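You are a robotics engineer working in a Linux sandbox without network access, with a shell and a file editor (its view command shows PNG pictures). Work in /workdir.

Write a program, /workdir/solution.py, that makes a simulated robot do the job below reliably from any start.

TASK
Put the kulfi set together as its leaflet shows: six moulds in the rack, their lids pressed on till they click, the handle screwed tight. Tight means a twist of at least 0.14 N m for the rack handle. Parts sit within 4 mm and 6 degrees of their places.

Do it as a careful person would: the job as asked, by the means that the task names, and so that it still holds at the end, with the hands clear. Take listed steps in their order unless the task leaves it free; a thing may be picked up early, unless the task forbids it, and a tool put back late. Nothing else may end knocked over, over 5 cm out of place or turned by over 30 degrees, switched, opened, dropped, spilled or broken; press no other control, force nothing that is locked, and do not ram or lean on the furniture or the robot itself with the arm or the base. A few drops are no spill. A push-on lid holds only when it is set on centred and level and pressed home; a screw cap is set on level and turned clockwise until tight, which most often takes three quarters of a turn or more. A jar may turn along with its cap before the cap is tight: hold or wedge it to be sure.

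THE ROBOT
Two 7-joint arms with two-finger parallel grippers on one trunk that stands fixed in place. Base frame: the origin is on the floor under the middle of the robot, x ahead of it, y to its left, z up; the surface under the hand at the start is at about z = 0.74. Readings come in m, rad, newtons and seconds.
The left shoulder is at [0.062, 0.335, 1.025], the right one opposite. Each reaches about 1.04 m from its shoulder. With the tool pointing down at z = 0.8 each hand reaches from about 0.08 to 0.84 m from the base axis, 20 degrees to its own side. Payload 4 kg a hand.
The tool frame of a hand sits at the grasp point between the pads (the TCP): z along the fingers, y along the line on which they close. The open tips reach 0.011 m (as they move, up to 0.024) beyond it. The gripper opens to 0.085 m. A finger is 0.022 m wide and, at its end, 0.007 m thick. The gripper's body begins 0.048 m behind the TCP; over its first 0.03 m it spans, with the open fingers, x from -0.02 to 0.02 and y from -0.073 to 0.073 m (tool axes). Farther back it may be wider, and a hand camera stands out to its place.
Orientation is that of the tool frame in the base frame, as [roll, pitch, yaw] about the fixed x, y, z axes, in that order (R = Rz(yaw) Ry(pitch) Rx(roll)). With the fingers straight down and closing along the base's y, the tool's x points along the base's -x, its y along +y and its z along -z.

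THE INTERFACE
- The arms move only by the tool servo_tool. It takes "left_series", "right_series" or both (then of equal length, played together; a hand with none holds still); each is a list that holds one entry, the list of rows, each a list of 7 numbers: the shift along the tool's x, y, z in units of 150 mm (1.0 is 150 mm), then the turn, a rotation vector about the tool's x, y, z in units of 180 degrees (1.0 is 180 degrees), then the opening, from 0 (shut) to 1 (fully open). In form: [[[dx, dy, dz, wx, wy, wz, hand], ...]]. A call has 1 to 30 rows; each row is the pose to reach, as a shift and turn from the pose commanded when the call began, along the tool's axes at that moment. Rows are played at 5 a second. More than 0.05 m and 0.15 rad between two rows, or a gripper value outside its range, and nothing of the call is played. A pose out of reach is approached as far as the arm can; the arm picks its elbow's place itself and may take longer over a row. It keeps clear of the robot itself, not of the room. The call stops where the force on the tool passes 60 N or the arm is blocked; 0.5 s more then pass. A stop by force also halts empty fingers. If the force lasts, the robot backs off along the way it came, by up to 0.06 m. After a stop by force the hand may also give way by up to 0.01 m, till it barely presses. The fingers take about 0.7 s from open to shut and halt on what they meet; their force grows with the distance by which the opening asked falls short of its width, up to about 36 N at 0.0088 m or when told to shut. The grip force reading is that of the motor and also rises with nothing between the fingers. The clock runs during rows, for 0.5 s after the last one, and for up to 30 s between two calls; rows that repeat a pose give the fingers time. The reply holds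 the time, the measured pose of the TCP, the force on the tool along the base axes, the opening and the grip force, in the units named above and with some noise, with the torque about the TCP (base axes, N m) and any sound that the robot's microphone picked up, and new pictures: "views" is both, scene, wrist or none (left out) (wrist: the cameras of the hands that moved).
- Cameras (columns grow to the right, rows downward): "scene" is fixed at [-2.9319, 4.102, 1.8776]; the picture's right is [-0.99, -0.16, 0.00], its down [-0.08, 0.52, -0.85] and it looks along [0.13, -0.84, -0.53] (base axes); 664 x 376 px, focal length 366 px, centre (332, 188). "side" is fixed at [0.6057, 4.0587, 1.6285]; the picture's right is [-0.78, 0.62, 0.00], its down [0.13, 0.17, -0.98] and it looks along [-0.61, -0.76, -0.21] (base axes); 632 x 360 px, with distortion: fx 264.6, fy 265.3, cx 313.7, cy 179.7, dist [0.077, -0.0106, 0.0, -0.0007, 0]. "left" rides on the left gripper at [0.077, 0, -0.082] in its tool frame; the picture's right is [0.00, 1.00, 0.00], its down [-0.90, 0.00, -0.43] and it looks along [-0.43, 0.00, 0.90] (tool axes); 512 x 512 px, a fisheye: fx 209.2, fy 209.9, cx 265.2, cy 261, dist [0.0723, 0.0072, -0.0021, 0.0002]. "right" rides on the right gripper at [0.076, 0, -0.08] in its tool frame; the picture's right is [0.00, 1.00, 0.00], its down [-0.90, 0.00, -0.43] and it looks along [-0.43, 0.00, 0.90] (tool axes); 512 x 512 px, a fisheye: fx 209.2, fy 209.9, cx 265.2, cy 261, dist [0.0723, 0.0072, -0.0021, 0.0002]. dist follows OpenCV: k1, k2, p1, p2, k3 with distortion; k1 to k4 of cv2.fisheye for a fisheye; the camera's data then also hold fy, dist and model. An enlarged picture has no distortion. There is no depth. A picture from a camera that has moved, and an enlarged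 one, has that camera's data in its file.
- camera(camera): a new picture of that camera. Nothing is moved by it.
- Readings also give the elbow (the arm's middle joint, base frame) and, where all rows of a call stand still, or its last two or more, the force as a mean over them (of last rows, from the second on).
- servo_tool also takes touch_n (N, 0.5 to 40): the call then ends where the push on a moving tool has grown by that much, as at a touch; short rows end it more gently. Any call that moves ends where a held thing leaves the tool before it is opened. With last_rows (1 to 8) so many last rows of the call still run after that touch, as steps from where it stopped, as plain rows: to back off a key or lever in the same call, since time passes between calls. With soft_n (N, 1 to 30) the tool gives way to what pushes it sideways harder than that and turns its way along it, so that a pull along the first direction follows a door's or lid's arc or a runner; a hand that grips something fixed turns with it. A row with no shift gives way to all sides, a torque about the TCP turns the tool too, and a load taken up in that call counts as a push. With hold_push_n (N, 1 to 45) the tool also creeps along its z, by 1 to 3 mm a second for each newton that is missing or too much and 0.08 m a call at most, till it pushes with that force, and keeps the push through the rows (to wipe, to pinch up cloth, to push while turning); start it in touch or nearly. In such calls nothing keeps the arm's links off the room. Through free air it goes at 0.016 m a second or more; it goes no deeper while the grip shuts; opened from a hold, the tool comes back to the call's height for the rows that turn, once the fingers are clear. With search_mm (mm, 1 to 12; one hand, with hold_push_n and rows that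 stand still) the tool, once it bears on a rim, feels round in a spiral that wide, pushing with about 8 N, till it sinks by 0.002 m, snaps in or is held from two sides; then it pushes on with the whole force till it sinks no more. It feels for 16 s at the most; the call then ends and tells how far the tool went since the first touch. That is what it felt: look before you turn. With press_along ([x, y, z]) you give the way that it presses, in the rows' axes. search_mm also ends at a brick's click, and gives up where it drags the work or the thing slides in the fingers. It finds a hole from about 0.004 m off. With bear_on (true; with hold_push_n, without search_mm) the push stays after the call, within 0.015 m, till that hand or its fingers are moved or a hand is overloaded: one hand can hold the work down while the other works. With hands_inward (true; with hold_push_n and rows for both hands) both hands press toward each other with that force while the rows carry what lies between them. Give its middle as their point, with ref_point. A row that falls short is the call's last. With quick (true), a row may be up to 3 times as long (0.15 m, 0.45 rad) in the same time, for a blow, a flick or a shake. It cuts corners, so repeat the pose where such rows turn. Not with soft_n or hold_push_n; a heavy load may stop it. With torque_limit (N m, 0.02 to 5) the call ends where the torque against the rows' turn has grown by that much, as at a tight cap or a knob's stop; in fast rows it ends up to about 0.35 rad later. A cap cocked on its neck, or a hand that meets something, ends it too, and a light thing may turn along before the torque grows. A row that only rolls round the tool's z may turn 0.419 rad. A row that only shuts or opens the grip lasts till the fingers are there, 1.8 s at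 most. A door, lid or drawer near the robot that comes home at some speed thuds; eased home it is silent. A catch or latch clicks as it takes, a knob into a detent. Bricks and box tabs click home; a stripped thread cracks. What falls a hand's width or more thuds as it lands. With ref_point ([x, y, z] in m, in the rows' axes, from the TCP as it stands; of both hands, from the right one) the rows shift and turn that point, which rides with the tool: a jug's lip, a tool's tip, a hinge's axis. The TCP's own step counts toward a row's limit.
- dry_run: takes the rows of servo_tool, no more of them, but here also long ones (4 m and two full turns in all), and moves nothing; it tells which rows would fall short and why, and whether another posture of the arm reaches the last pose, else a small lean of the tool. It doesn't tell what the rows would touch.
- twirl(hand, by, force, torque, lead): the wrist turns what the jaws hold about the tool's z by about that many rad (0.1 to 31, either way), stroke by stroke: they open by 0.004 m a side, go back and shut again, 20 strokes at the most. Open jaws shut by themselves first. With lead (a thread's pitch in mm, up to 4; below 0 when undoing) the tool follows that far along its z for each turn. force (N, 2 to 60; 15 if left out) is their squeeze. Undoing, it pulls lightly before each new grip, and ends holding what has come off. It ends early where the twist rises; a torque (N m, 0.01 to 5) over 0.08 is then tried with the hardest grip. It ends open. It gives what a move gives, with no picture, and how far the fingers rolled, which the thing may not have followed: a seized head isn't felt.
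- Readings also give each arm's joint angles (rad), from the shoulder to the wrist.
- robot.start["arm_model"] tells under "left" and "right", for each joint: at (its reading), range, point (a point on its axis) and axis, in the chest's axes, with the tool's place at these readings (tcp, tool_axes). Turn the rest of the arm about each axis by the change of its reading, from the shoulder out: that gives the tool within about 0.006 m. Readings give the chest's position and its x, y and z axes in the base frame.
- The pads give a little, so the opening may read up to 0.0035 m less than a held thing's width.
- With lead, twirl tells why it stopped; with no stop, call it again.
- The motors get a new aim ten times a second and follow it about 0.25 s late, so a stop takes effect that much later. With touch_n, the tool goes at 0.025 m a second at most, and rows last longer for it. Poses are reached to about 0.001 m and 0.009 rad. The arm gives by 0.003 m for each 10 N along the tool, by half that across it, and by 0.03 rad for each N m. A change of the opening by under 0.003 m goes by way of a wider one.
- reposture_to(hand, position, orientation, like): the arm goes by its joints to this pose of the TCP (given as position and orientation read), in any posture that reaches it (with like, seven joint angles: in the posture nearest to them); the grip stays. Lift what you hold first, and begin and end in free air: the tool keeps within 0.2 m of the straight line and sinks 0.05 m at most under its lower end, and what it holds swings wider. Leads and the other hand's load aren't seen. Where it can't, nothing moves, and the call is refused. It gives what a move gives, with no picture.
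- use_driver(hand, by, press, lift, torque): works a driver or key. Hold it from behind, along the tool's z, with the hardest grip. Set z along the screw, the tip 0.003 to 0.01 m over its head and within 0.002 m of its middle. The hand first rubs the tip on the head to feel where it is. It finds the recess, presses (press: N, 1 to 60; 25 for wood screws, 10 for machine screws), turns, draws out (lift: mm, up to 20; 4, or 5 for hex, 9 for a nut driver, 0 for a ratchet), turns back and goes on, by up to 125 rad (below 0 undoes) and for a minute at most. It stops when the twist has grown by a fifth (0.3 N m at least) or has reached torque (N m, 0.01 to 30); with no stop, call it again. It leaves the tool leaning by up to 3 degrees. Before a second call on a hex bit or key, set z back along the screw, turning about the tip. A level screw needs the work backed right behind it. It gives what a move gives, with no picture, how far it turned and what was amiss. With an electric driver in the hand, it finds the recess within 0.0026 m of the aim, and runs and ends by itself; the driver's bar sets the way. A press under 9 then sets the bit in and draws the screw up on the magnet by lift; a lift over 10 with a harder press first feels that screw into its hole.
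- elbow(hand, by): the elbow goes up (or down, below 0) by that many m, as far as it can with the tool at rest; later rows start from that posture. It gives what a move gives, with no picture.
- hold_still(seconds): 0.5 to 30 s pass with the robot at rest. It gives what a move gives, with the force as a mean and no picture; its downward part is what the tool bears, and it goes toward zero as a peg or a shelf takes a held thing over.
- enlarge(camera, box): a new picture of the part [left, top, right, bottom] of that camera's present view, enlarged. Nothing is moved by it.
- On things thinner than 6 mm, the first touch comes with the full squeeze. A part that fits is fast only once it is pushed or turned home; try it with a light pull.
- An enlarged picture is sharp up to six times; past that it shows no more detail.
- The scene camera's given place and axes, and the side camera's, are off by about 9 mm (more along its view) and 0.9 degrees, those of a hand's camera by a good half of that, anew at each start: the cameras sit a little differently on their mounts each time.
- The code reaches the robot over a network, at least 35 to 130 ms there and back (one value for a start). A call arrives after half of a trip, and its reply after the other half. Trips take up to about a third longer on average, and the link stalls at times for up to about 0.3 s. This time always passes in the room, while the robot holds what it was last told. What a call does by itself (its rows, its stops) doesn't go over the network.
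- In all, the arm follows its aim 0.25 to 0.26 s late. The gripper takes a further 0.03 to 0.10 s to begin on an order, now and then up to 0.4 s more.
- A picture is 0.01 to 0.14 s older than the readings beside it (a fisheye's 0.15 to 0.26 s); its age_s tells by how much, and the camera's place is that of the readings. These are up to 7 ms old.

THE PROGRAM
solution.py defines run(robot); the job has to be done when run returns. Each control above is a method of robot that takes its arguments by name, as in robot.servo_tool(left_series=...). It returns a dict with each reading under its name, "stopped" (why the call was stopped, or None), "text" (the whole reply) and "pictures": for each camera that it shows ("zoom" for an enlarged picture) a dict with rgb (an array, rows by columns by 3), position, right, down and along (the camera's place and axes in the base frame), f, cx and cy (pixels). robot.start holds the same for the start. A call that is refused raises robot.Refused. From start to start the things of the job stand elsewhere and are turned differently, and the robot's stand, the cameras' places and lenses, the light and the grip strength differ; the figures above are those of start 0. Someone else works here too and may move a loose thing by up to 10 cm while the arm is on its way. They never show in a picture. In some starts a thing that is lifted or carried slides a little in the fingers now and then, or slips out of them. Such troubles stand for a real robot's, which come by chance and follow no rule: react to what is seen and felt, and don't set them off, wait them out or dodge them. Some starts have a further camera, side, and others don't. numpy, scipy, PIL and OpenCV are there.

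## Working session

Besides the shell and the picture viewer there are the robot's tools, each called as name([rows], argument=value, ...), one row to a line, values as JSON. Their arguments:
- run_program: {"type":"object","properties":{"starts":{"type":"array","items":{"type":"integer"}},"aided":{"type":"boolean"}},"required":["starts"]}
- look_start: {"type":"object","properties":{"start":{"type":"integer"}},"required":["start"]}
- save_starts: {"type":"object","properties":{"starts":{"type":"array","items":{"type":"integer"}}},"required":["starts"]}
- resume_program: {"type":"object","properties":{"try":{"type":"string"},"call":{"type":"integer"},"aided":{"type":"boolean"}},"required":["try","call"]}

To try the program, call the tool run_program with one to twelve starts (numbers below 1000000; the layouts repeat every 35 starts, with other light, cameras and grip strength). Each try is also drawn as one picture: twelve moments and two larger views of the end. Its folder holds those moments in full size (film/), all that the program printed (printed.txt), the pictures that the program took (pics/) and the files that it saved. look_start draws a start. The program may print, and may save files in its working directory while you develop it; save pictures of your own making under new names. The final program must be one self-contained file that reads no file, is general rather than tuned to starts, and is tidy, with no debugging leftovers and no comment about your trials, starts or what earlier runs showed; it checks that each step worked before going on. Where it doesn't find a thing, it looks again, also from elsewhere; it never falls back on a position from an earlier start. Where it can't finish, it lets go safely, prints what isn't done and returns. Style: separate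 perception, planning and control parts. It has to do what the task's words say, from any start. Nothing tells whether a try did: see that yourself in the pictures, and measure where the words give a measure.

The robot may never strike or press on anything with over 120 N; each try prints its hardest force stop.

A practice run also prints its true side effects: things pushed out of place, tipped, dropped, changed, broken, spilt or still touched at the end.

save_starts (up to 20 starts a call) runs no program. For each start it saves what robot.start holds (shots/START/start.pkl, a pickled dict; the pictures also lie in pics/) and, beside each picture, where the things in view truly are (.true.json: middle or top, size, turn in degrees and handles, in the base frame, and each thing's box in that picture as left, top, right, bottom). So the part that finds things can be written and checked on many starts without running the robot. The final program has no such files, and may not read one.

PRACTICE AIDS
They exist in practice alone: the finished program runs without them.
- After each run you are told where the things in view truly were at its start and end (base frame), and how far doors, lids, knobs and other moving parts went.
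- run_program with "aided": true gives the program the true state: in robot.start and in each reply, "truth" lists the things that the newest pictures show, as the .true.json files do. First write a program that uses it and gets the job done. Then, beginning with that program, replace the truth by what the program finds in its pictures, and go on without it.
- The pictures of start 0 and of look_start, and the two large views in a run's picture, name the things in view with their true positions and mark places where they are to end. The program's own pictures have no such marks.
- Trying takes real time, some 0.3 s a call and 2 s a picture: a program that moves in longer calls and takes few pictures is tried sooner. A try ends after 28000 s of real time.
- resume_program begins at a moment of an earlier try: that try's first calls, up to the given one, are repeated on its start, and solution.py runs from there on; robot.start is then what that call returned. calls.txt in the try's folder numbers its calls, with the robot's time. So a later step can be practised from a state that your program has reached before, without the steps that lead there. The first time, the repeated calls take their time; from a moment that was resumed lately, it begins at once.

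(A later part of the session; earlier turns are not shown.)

```bash
cd /workdir && cat src/00_head.py && sed -n 1,330p src/50_job.py
```

```text
"""Puts the kulfi set together: six moulds into the rack, their lids on, the handle screwed tight.

The file has four parts: the shapes of the things, perception, planning and control.
Lengths are in m, angles in rad and forces in N, in the base frame unless said otherwise.
"""
from contextlib import suppress
from dataclasses import dataclass, field, replace
from functools import cached_property, lru_cache, partial
from itertools import product

import cv2
import numpy as np
from scipy import ndimage
from scipy.optimize import least_squares
from scipy.spatial.distance import cdist
from scipy.spatial.transform import Rotation

PARKED = {"right": np.array([0, -0.15, 0, 1.9, 0, 1.3, 0]), "left": np.array([0.3, -0.15, 0, 1.9, 0, 1.3, 0])}
SURVEY_SPOTS = {"right": [(0.44, -0.36), (0.76, -0.36), (0.76, -0.12)],
                "left": [(0.44, -0.12), (0.42, 0.12), (0.74, 0.12)]}
FURTHER_SPOTS = {"right": [(0.28, -0.36), (0.6, -0.25), (0.9, -0.42)],
                 "left": [(0.28, -0.03), (0.35, 0.3), (0.62, 0.3), (0.88, 0.18), (0.6, 0.0)]}


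class Robot:
    """The two arms and what they know of the scene: getting about and looking."""

    def __init__(self, robot):
        self.arms = [Arm(robot, hand) for hand in HANDS]
        self.scene = Scene()
        self.calibrated = set()
        self.setbacks = 0       # mishaps in the present step; the more there were, the more the plans are varied
        self.alarmed = False    # whether a thing near the hand's way was found moved since the last grip
        self.random = np.random.default_rng(0)

    # ------------------------------------------------------------ getting about

    def other(self, arm):
        return self.arms[1 - self.arms.index(arm)]

    def whim(self):
        return 0.5 * min(self.setbacks, 4) * self.random.random()

    def planner(self, arm, width=None, load=None, without=None, give=0.0, alone=True):
        """A planner for the arm; alone, it takes the other arm to be parked."""
        other = self.other(arm)
        balls = other.kinematics.envelope(PARKED[other.hand] if alone else other.posture, other.width)
        return Planner(arm.kinematics, arm.posture, Space(self.scene, balls, without, give),
                       arm.width if width is None else width, load or arm.load, self.whim)

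    def rise(self, arm):
        """Lifts the hand above all things, and lets go of what it isn't meant to carry."""
        if arm.load is None and arm.opening == 0:
            arm.set_fingers(arm.width + 0.009)
        above = self.planner(arm).raised(arm.tool)
        if above.p[2] > arm.tool.p[2] + 0.01:
            arm.glide(above)

    def travel(self, arm, posture):
        self.rise(arm)
        route = self.planner(arm, alone=False).route(posture, self.random)
        if route is None:
            raise Mishap(f"the {arm.hand} arm has no free way")
        for leg in route:
            arm.swing(leg)

    def park(self, arm):
        if np.abs(arm.posture - PARKED[arm.hand]).max() > 0.1:
            self.travel(arm, PARKED[arm.hand])

    def go(self, arm, approach, alone=True):
        """Brings the arm to the approach's lookout; alone, with the other arm out of its way."""
        if approach is None:
            raise Mishap(f"the {arm.hand} arm can't get where it is needed")
        if alone:
            self.park(self.other(arm))
        self.travel(arm, approach.posture)
        arm.call("hold_still", seconds=0.5)

    def descend(self, arm, planner, approach, offset):
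        """Brings the tool to that offset from the approach's goal, provided that the way on to the goal is free."""
        above = approach.goal.shifted(offset)
        if not planner.can_follow(arm.posture, [approach.hover, above, approach.goal]):
            raise Mishap(f"the way down isn't free for the {arm.hand} hand")
        if arm.tool.angle_to(approach.hover) > 0.1:
            arm.glide(approach.hover)
        arm.reach(above)

    def ascend(self, arm, approach):
        """Takes the tool up, first the way that leads between the fingers, and back to the approach's lookout."""
        arm.glide(arm.tool.shifted(0.035 * upward(arm.tool.R[:, 1])))
        arm.glide(approach.hover)
        if arm.tool.angle_to(approach.lookout) > 0.1:
            arm.glide(approach.lookout)

    # ------------------------------------------------------------ looking

    def overview(self, spots):
        """Whole pictures from above these spots of the table; after a mishap, from a little beside them."""
        views, stray = [], 0.04 * (self.setbacks > 0)
        for arm in sorted(self.arms, key=lambda arm: -np.abs(arm.posture - PARKED[arm.hand]).max()):
            for spot in self.random.uniform(np.subtract(spots[arm.hand], stray), np.add(spots[arm.hand], stray)):
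                approach = self.planner(arm).best(viewpoints(np.array([*spot, TABLE]), 0.31, slant_cost=8))
                if approach:
                    self.go(arm, approach)
                    views.append(arm.look())
        return views

    def look_round_rack(self, arm, distance, radius):
        """Views of what lies within that radius of the rack's middle, from several sides."""
        middle, views = self.scene.rack.plate.along(PLATE_HEIGHT), []
        for approach in varied_approaches(self.planner(arm), middle, distance, 4):
            self.go(arm, approach)
            views.append(arm.look(middle, radius))
        return views

    def locate_rack(self, views):
        rack = find_rack(views, self.scene.rack or Rack(standing("rack", 0, 0, np.pi / 2)))
        self.scene.rack = rack or self.scene.rack
        return rack is not None

    def calibrate(self):
        """Measures how each hand's camera sits on its mount, from several views of the bare rack."""
        views = [arm.first_view for arm in self.arms]
        self.scene.wall = self.scene.wall or find_wall(views)
        if (self.setbacks or not self.locate_rack(views)) and not self.locate_rack(self.overview(SURVEY_SPOTS)):
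            raise Mishap("the rack isn't to be seen")
        for arm in [arm for arm in self.arms if arm not in self.calibrated]:
            mount, plate, support = calibrate(self.look_round_rack(arm, 0.23, 0.115), self.scene.rack.plate)
            print("   mount", arm.hand, mount * 1000, plate.pose.p, support)  # dev
            if support < 0.5:
                raise Mishap(f"the {arm.hand} camera's views of the rack don't agree")
            arm.mount, self.scene.rack = mount, Rack(plate)
            self.calibrated.add(arm)

    def survey(self):
        """Finds all things anew."""
        scene, views = self.scene, self.overview(SURVEY_SPOTS)
        scene.wall = find_wall(views) or scene.wall or NEAREST_WALL
        scene.leaflet = find_leaflet(views) or scene.leaflet
        if not self.locate_rack(views):
            raise Mishap("the rack isn't to be seen")
        if self.setbacks:
            self.inspect_rack()
        loads = [arm.load for arm in self.arms if arm.load]
        wanted = missing(replace(scene, loose=[]), loads)
        found = find_on_table(views, scene, wanted)
        if missing(replace(scene, loose=likeliest(found, scene, wanted)[1]), loads) or self.setbacks > 2:
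            print("   further")  # dev
            views += self.overview(FURTHER_SPOTS)
            found += find_on_table(views, scene, wanted)
        certain = replace(scene, loose=likeliest(found, scene, wanted)[1])
        if self.setbacks and missing(certain, loads):
            print("   round the rack", missing(certain, loads))  # dev
            found += find_on_rack(self.look_round_rack(self.free_arm(), 0.28, 0.14), certain, missing(certain, loads))
        scene.loose, _ = likeliest(found, scene, wanted)
        scene.clutter = find_clutter(views, scene)
        print("   survey", scene.wall, scene.rack.plate.pose.p, [(p.name, p.middle.round(3).tolist()) for p in scene.loose], len(scene.clutter))  # dev

    def free_arm(self):
        """An arm with an empty hand, opened for a clear view; if both are empty, the one that is out."""
        arm = min(self.arms, key=lambda arm: (arm.load is not None, -np.abs(arm.posture - PARKED[arm.hand]).max()))
        self.rise(arm)
        arm.set_fingers(1)
        return arm

    def inspect_rack(self):
        """Looks down on the rack to see what it holds. Returns the view."""
        arm = self.free_arm()
        self.go(arm, self.planner(arm).best(viewpoints(self.scene.rack.plate.along(LID_SEAT), 0.25, slant_cost=8)))
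        view = self.measure_rack(arm)
        self.scene.rack = read_rack(view, self.scene.rack)
        return view

    def check_surroundings(self, arm, spot, radius=0.2):
        """Makes sure that no thing of the set near the spot has been moved since it was last seen."""
        moved = None if self.alarmed else first_moved(arm.look(), self.scene, spot, radius)
        if moved:
            self.alarmed = True
            self.scene.doubted.append(moved)
            raise Mishap(f"the {moved.name} is no longer where it was")

    def measure_loose(self, arm, part, least_support=SEEN):
        """A loose part as a close look shows it."""
        self.check_surroundings(arm, part.middle)
        covers = [other for other in self.scene.parts() if other is not part]
        seen, support = seek_nearby([arm.look(part.middle, 0.06)], part, covers)
        print("   part", round(support, 2), ((seen.middle - part.middle) * 1000).round(1))  # dev
        if support < least_support:
            raise Mishap(f"the {part.name} is no longer where it was")
        self.scene.loose[self.scene.loose.index(part)] = seen
        return seen

    def measure_rack(self, arm, reach=0.004):
        view = arm.look(self.scene.rack.plate.along(0.07), 0.11)
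        rack, support = refit_rack([view], self.scene.rack, reach)
        print("   rack", round(support, 2), ((rack.plate.pose.p - self.scene.rack.plate.pose.p) * 1000).round(1), np.degrees(rack.plate.pose.angle_to(self.scene.rack.plate.pose)).round(1))  # dev
        if support < SEEN:
            raise Mishap("the rack is no longer where it was")
        self.scene.rack = rack
        return view

    def measure_seat(self, arm, kind, hole):
        """The mould or lid in a hole, or the handle on its stud, as it really sits."""
        top = self.scene.rack.seat("handle" if hole is None else "mould", hole).along(MOULD_LENGTH)
        view = arm.look(top, 0.05 if hole is None else 0.035)
        part, support = refit_seat(view, self.scene.rack, kind, hole)
        print("   seat", kind, hole, round(support, 2), ((part.along(0.08 if kind == "mould" else 0) - self.scene.rack.seat(kind, hole).along(0.08 if kind == "mould" else 0)) * 1000).round(1))  # dev
        if support < SEEN:
            raise Mishap(f"no {kind} is to be seen in its place")
        return part

    def measure_load(self, arm):
        arm.load = refit_load(arm.look(arm.held().middle, 0.03 if arm.load.kind == "lid" else 0.05))


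FREE_TWIST, TIGHT, TWIST = 0.08, 0.15, 0.23    # in N m: the most a free thread needs; what will do; what is aimed at
PATIENCE = 8    # so many mishaps in one step end the job


class Job(Robot):
    """The steps of the leaflet."""

    def __init__(self, robot):
        super().__init__(robot)
        self.clicked = set()    # the holes whose lids have been pressed home
        self.placings = 0       # how often it was tried to place the present load
        self.twists = [0.0]     # what was felt as the handle was turned
        self.approved = False   # whether the finished set has passed a last look
        self.fewest = np.inf    # the fewest steps that were ever left to do

    # ------------------------------------------------------------ fetching

    def plan_place(self, arm, load, grasp):
        goals = place_goals(load, places_for(self.scene.rack, load))
        return self.planner(arm, grasp.ajar, load).best(goals, grasp.stand_off, watched=self.scene.rack.plate)

    def cheapest(self, options):
        """The best of some options, which come as (arm, part, approach or None), or None."""
        workable = (option for option in options if option[2])
        return min(workable, key=lambda option: option[2].cost + self.whim(), default=None)

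    def pick_options(self, sample, parts, grasps):
        """Ways to grip one of these parts, which are like the sample; a grip that also does for placing costs less."""
        usual = GRASPS[sample.kind]
        for arm in self.arms:
            places = {slant: self.plan_place(arm, load_at(sample, slant), usual) for slant in usual.slants}
            extra = {slant: min(place.cost, 4) if place else 5 for slant, place in places.items()}
            for part, grasp in product(parts, grasps):
                grasp = replace(grasp, slants={slant: cost + extra[slant] for slant, cost in grasp.slants.items()})
                goals = pick_goals(part, grasp, 0.1 if self.scene.rack.bears(part) else 0.6)
                planner = self.planner(arm, grasp.opening(), without=part, give=grasp.give)
                yield arm, part, planner.best(goals, PICK_STAND_OFF, watched=part)

    def push_options(self, parts):
        for arm, part in product(self.arms, parts):
            around, through = (self.planner(arm, PRESSING_WIDTH, without=without) for without in (None, part))
            goals = [(goal, cost, shift) for goal, cost, shift in push_goals(through.space, part)
                     if all(through.hand_gap(goal.shifted(share * shift)) > 0.002 for share in (0.5, 1, 0.25, 0.75))]
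            yield arm, part, next((approach for approach in around.approaches(goals, 0.06, part) if through.can_follow(
                approach.posture, [approach.hover, approach.goal, approach.goal.shifted(approach.choice)])), None)

    def fetch(self, name):
        """Picks up a part of that name, first any that lies on the rack. If none can be gripped, pushes one clear."""
        parts = [part for part in self.scene.loose if part.name == name]
        parts = [part for part in parts if self.scene.rack.bears(part)] or parts
        if not parts:
            raise Mishap(f"no {name} is to be seen")
        tiers = grasp_tiers(parts[0].kind, self.scene.rack.bears(parts[0]))
        picks = (self.cheapest(self.pick_options(parts[0], parts, grasps)) for grasps in tiers)
        option = next(filter(None, picks), None)
        action, option = (self.pick, option) if option else (self.push, self.cheapest(self.push_options(parts)))
        if option is None:
            self.scene.doubted += parts
            raise Mishap(f"no {name} is within reach")
        try:
            action(*option)
        except Mishap:
            self.scene.doubted.append(option[1])
            raise

    def pick(self, arm, part, approach):
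        """Picks the part up, unless a close look shows it the other way round, which needs a new plan."""
        grasp, slant, closing = approach.choice
        print(f"{arm.hand} picks {part.name} at", part.middle.round(3), "slant", slant, "tilt", np.degrees(np.arcsin(closing[2])).round(), "cost", round(approach.cost, 2), *(("spare", grasp.height, grasp.lift, grasp.give) if grasp.play < 0.02 else ()))  # dev
        self.rise(arm)
        arm.set_fingers(grasp.opening(closing))
        self.go(arm, approach)
        seen = self.measure_loose(arm, part)
        if seen.pose.axis @ part.pose.axis < 0:
            return
        closing = seen.pose.R @ part.pose.R.T @ closing
        goal, _ = grip_on(seen, grasp, slant, closing)
        planner = self.planner(arm, without=seen, give=grasp.give)
        self.descend(arm, planner, replace(approach, goal=goal), 0.035 * upward(closing))
        self.check_surroundings(arm, seen.middle, 0.02)
        arm.reach(goal)
        arm.grip(seen, grasp)
        self.scene.loose.remove(seen)
        arm.load, self.placings, self.alarmed = seen.moved(goal.inverse()), 0, False
        if self.scene.rack.bears(seen):
            in_hole = seen.kind == "mould" and seen.pose.axis[2] > 0.7
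            arm.glide(arm.tool.shifted(0.06 * (seen.pose.axis if in_hole else UP)))
            self.rise(arm)
        else:
            self.ascend(arm, approach)
        self.measure_load(arm)

    def push(self, arm, part, approach):
        """Pushes a part along with the shut fingertips and draws them back. It has to be found anew after that.

        No grip will tell whether it is the right thing, so the close look must leave no doubt.
        """
        self.rise(arm)
        arm.set_fingers(PRESSING_WIDTH)
        self.go(arm, approach)
        self.measure_loose(arm, part, SURE)
        self.descend(arm, self.planner(arm), approach, 0.02 * UP)
        arm.reach(approach.goal)
        print(f"{arm.hand} pushes {part.name} at", part.middle.round(3), approach.choice, arm.tool.axis)  # dev
        arm.glide(approach.goal.shifted(approach.choice), touch_n=3)
        print("   pushed", ((arm.tool.p - approach.goal.p) * 1000).round(1), arm.force)  # dev
        arm.glide(approach.goal)
        self.ascend(arm, approach)
        raise Mishap(f"the {part.name} had to be pushed into the open")

    def put_down(self, arm):
        """Lays the load on a free spot, from where it can be gripped in a better way."""
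        planner = self.planner(arm, arm.grasp.ajar)
        costs = dict(resting_places(planner.space, arm.load))
        places = [(place, costs[place] + 2 * (pick.cost if pick else 10), None)
                  for _, place, pick in self.pick_options(arm.load, costs, [GRASPS[arm.load.kind]])]
        goals = [(tool.shifted(0.003 * UP), cost + 8 * abs(tool.R[2, 1]) - tool.axis[2], None)
                 for tool, cost, _ in place_goals(arm.load, places) if tool.axis[2] < -0.6]
        approach = planner.best(goals, PICK_STAND_OFF)
        self.go(arm, approach)
        print("   put down at", approach.goal.p.round(3), round(approach.cost, 2))  # dev
        self.check_surroundings(arm, approach.goal.p)
        self.descend(arm, planner, approach, 0.02 * UP)
        arm.press(approach.goal.shifted(-0.006 * UP), 1.5)
        self.scene.loose.append(arm.load.moved(approach.goal.shifted(-0.003 * UP)))
        arm.release()
        self.ascend(arm, approach)

    # ------------------------------------------------------------ putting together

    def add(self, name):
```

View /workdir/runs/041_start9027/film.png

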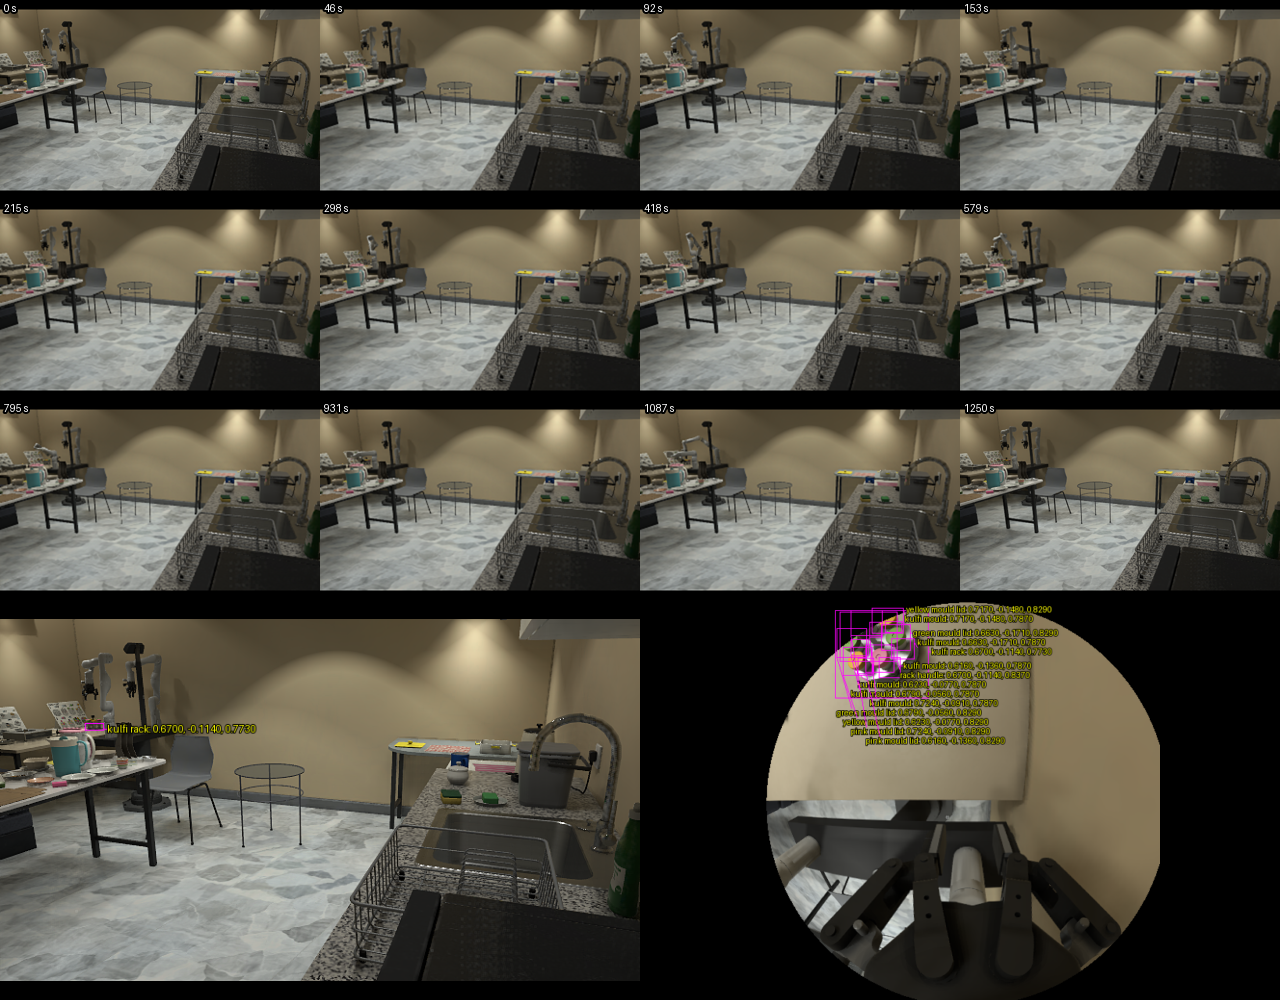

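```bash
cd /workdir && cmp solution.py solution_041.py && awk '/putting together/{f=1} f' solution.py; echo ----; grep -nE "open\(|pickle|truth|\.json|# dev|imwrite|np\.save|np\.load" solution.py; grep -n "print(" solution.py; python -m pyflakes solution.py 2>&1 | head; awk 'length>120' solution.py | wc -l
```

```text
    # ------------------------------------------------------------ putting together

    def add(self, name):
        """Gets a part of that name one move nearer to its place."""
        arm = next((arm for arm in self.arms if arm.load), None)
        if arm is None:
            return self.fetch(name)
        self.placings += 1
        approach = arm.load.name == name and self.placings <= 3 and self.plan_place(arm, arm.load, arm.grasp)
        if approach:
            self.place(arm, approach)
        else:
            self.put_down(arm)

    def place(self, arm, approach):
        """Tries to set the load into its place on the rack. If it doesn't go in, it stays in the hand."""
        kind, hole = arm.load.kind, approach.choice
        goal = self.line_up(arm, approach)
        if not {"mould": self.sink_mould, "lid": self.press_lid, "handle": self.find_stud}[kind](arm, goal, hole):
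            print(f"The {arm.load.name} didn't go into its place.")
            return self.ascend(arm, approach)
        arm.release()
        self.ascend(arm, approach)
        if kind == "handle":
            self.measure_rack(arm, 0.01)
        self.measure_seat(arm, kind, hole)
        rack = self.scene.rack
        self.scene.rack = replace(rack, turned=0.0) if kind == "handle" else rack.filled(hole, kind)

    def line_up(self, arm, approach):
        """Brings the load just over its place on the rack, and returns the tool's goal."""
        kind, hole = arm.load.kind, approach.choice
        self.go(arm, approach)
        self.measure_rack(arm)
        place = self.scene.rack.seat(kind, hole)
        if kind == "lid":
            mouth = self.measure_seat(arm, "mould", hole).along(LID_SEAT - MOULD_SEAT)
            place = place.moved(Pose((mouth - place.pose.p) * [1, 1, 0]))
        self.measure_load(arm)
        goal = corrected(approach.goal, arm.load, place)
        self.descend(arm, self.planner(arm), replace(approach, goal=goal), DROP_IN[kind] * UP)
        return goal

    def sink_mould(self, arm, goal, _):
        arm.glide(goal.shifted(0.014 * UP), touch_n=4)
        if arm.tool.p[2] < goal.p[2] + 0.017:
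            arm.press(goal.shifted(-0.002 * UP), 2.5)
        return arm.tool.p[2] < goal.p[2] + 0.004

    def press_lid(self, arm, goal, hole):
        arm.reach(goal.shifted(0.012 * UP))
        if any(arm.press(goal.shifted(-0.004 * UP), force) for force in (12, 8)):
            self.clicked.add(hole)
        return hole in self.clicked or (arm.force[2] > 3 and arm.tool.p[2] < goal.p[2] + 0.004)

    def find_stud(self, arm, goal, _):
        arm.reach(goal.shifted(0.008 * UP))
        arm.press(goal.shifted(-0.005 * UP), 3)
        if 0.002 < arm.tool.p[2] - goal.p[2] < 0.007:
            arm.bear_down(3, search_mm=4)
        return -0.003 < arm.tool.p[2] - goal.p[2] < 0.002

    def poise(self, arm, goals):
        """Brings the shut fingertips near the best of these goals on the rack. Returns an approach ending in touch."""
        self.rise(arm)
        arm.set_fingers(PRESSING_WIDTH)
        approach = self.planner(arm).best(goals, 0.06)
        self.go(arm, approach)
        before = self.scene.rack.plate.pose
        self.measure_rack(arm)
        approach = replace(approach, goal=self.scene.rack.plate.pose @ before.inverse() @ approach.goal)
        self.descend(arm, self.planner(arm), approach, 0.01 * UP)
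        return replace(approach, goal=approach.goal.shifted(-PRESSING_GAP * UP))

    def press_home(self, hole):
        """Presses a lid home with the fingertips; one that was home already sits low and stays silent."""
        lid = self.scene.rack.seat("lid", hole)
        arm = min((arm for arm in self.arms if arm.load is None),
                  key=lambda arm: np.linalg.norm(lid.middle - arm.kinematics.shoulder) + 0.3 * self.whim())
        approach = self.poise(arm, press_goals(lid))
        clicked = arm.press(approach.goal.shifted(-0.01 * UP), 25)
        height = arm.tool.p[2] - approach.goal.p[2]
        arm.glide(approach.hover)
        if not clicked and abs(height) > 0.002:
            raise Mishap(f"the {lid.name} doesn't click")
        self.clicked.add(hole)

    def hold_rack(self, arm):
        """Bears down on the rack's plate, so that it can't turn. Returns the approach taken."""
        approach = self.poise(arm, holding_goals(self.scene.rack))
        arm.press(approach.goal.shifted(-0.005 * UP), 3)
        for _ in range(3):
            if not arm.bear_down(12, bear_on=True)["stopped"]:
                break
        if arm.force[2] < 6 or abs(arm.tool.p[2] - approach.goal.p[2]) > 0.006:
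            raise Mishap(f"the {arm.hand} hand doesn't bear on the rack")
        return approach

    def screw(self):
        """Screws the handle tight with one hand while the other holds the rack down."""
        arm, holder = self.arms[::-1 if self.setbacks % 3 == 2 else 1]
        hold = self.hold_rack(holder)
        self.rise(arm)
        arm.set_fingers(GRASPS["handle"].ajar)
        handle = self.scene.rack.handle
        approach = plan_stroke(self.planner(arm, without=handle, alone=False), handle)
        self.go(arm, approach, alone=False)
        slant, closing, sweep = approach.choice
        self.measure_rack(arm)
        approach = replace(approach, goal=grip_on(self.scene.rack.handle, GRASPS["handle"], slant, closing)[0])
        self.descend(arm, self.planner(arm, without=self.scene.rack.handle, alone=False), approach, 0.03 * UP)
        self.twists = [0.0]
        for _ in range(int(1.5 * THREAD_ANGLE / sweep)):
            start, _ = grip_on(self.scene.rack.handle, GRASPS["handle"], slant, closing)
            arm.reach(start)
            angle = self.stroke(arm, sweep)
            if self.turned_enough():
                break
            arm.play([screwed(start, self.scene.rack.handle, back) for back in spaced(angle, 0, 0.13)])
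        self.ascend(arm, approach)
        self.ascend(holder, hold)
        if max(self.twists) < TIGHT:
            raise Mishap("the handle doesn't get tight")
        if self.scene.rack.turned < 0.6 * THREAD_ANGLE:
            self.twists = [0.0]
            raise Mishap("the handle binds before it is down")

    def turned_enough(self):
        """Whether the twist has reached its aim, or has stayed short of it so long that the fingers must slip."""
        return max(self.twists) >= TWIST or sum(twist > FREE_TWIST for twist in self.twists) >= 20

    def stroke(self, arm, sweep):
        """Grips the handle, turns it by up to the sweep and lets go. Returns the angle.

        It goes slowly near the thread's end, and once the thread resists it feels the twist after each small step.
        """
        rack = self.scene.rack
        arm.grip(rack.handle, GRASPS["handle"])
        start, angle, doubts = arm.tool, 0.0, 0
        while angle < sweep - 0.05 and not self.turned_enough():
            if doubts or self.twists[-1] > FREE_TWIST:
                arm.play([screwed(start, rack.handle, angle + more) for more in (0.02, 0.04, 0.04)])
                angle, doubts = angle + 0.04, max(0, doubts - 1)
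            else:
                free = THREAD_ANGLE - 3.5 - rack.turned
                steps = spaced(angle, min(sweep, free), 0.13) if free > angle + 0.3 else spaced(angle, sweep, 0.03)[:30]
                poses = [screwed(start, rack.handle, step) for step in steps]
                stopped = arm.play(poses, torque_limit=FREE_TWIST)["stopped"]
                angle, doubts = (arm.tool.angle_to(start), 3) if stopped else (steps[-1], 0)
            self.twists.append(arm.twist_about(rack.handle))
        self.scene.rack = replace(rack, turned=rack.turned + angle)
        arm.set_fingers(GRASPS["handle"].ajar)
        return angle

    # ------------------------------------------------------------ the whole

    def look_over(self):
        """Checks the finished set. A lid that is off its place, since its mould leans, has to be pressed once more."""
        view = self.inspect_rack()
        self.clicked -= lids_astray(view, self.scene.rack)
        if len(self.left_to_do()) > 1:
            raise Mishap("the set isn't as the leaflet shows it")
        self.approved = True

    def left_to_do(self):
        """The steps that aren't done yet, in the leaflet's order, as (words, action)."""
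        rack = self.scene.rack or Rack(None)
        self.clicked &= {hole for hole, content in enumerate(rack.holes) if content == "lid"}
        steps = [("put a mould in", partial(self.add, "mould"))] * rack.holes.count("")
        for hole in sorted(set(range(6)) - self.clicked, key=lambda hole: (hole % 3, rack.holes[hole] != "lid")):
            name = f"{COLOURS[hole % 3]} lid"
            if rack.holes[hole] == "lid":
                steps.append((f"press a {name} home", partial(self.press_home, hole)))
            else:
                steps.append((f"put a {name} on", partial(self.add, name)))
        steps += [("put the handle on", partial(self.add, "handle"))] * (rack.handle is None)
        steps += [("screw the handle tight", self.screw)] * (rack.handle is None or max(self.twists) < TIGHT)
        return steps + [("look the set over", self.look_over)] * (not self.approved)

    def work(self):
        """Takes stock and then does what is left to do."""
        for arm in self.arms:
            self.rise(arm)
        if len(self.calibrated) < len(self.arms):
            self.calibrate()
        self.survey()
        moves = 0
        while steps := self.left_to_do():
            words, action = steps[0]
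            if len(steps) < self.fewest:
                self.fewest, self.setbacks, moves = len(steps), 0, 0
            if moves > PATIENCE:
                raise Mishap(f"the tries to {words} lead nowhere")
            action()
            moves += 1

    def leave(self):
        """Puts down what is still held and takes the hands away."""
        for arm in self.arms:
            with suppress(Mishap):
                self.rise(arm)
        for arm in self.arms:
            with suppress(Mishap):
                if arm.load:
                    self.put_down(arm)
                self.park(arm)


def run(robot):
    """Does the job. After each mishap it takes stock anew and goes on from there."""
    job = Job(robot)
    while job.left_to_do() and job.setbacks < PATIENCE:
        try:
            job.work()
        except Mishap as mishap:
            print(f"Looking again, since {mishap}.")
            job.setbacks += 1
    job.leave()
    undone = [words for words, _ in job.left_to_do()]
    if undone:
        print(f"Not done: {'; '.join(undone)}.")
    else:
        print(f"Done; the handle was tightened with {max(job.twists):.2f} N m.")
----
1982:            print(f"The {arm.load.name} didn't go into its place.")
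2178:            print(f"Looking again, since {mishap}.")
2183:        print(f"Not done: {'; '.join(undone)}.")
2185:        print(f"Done; the handle was tightened with {max(job.twists):.2f} N m.")
python3.13: No module named pyflakes
0
```

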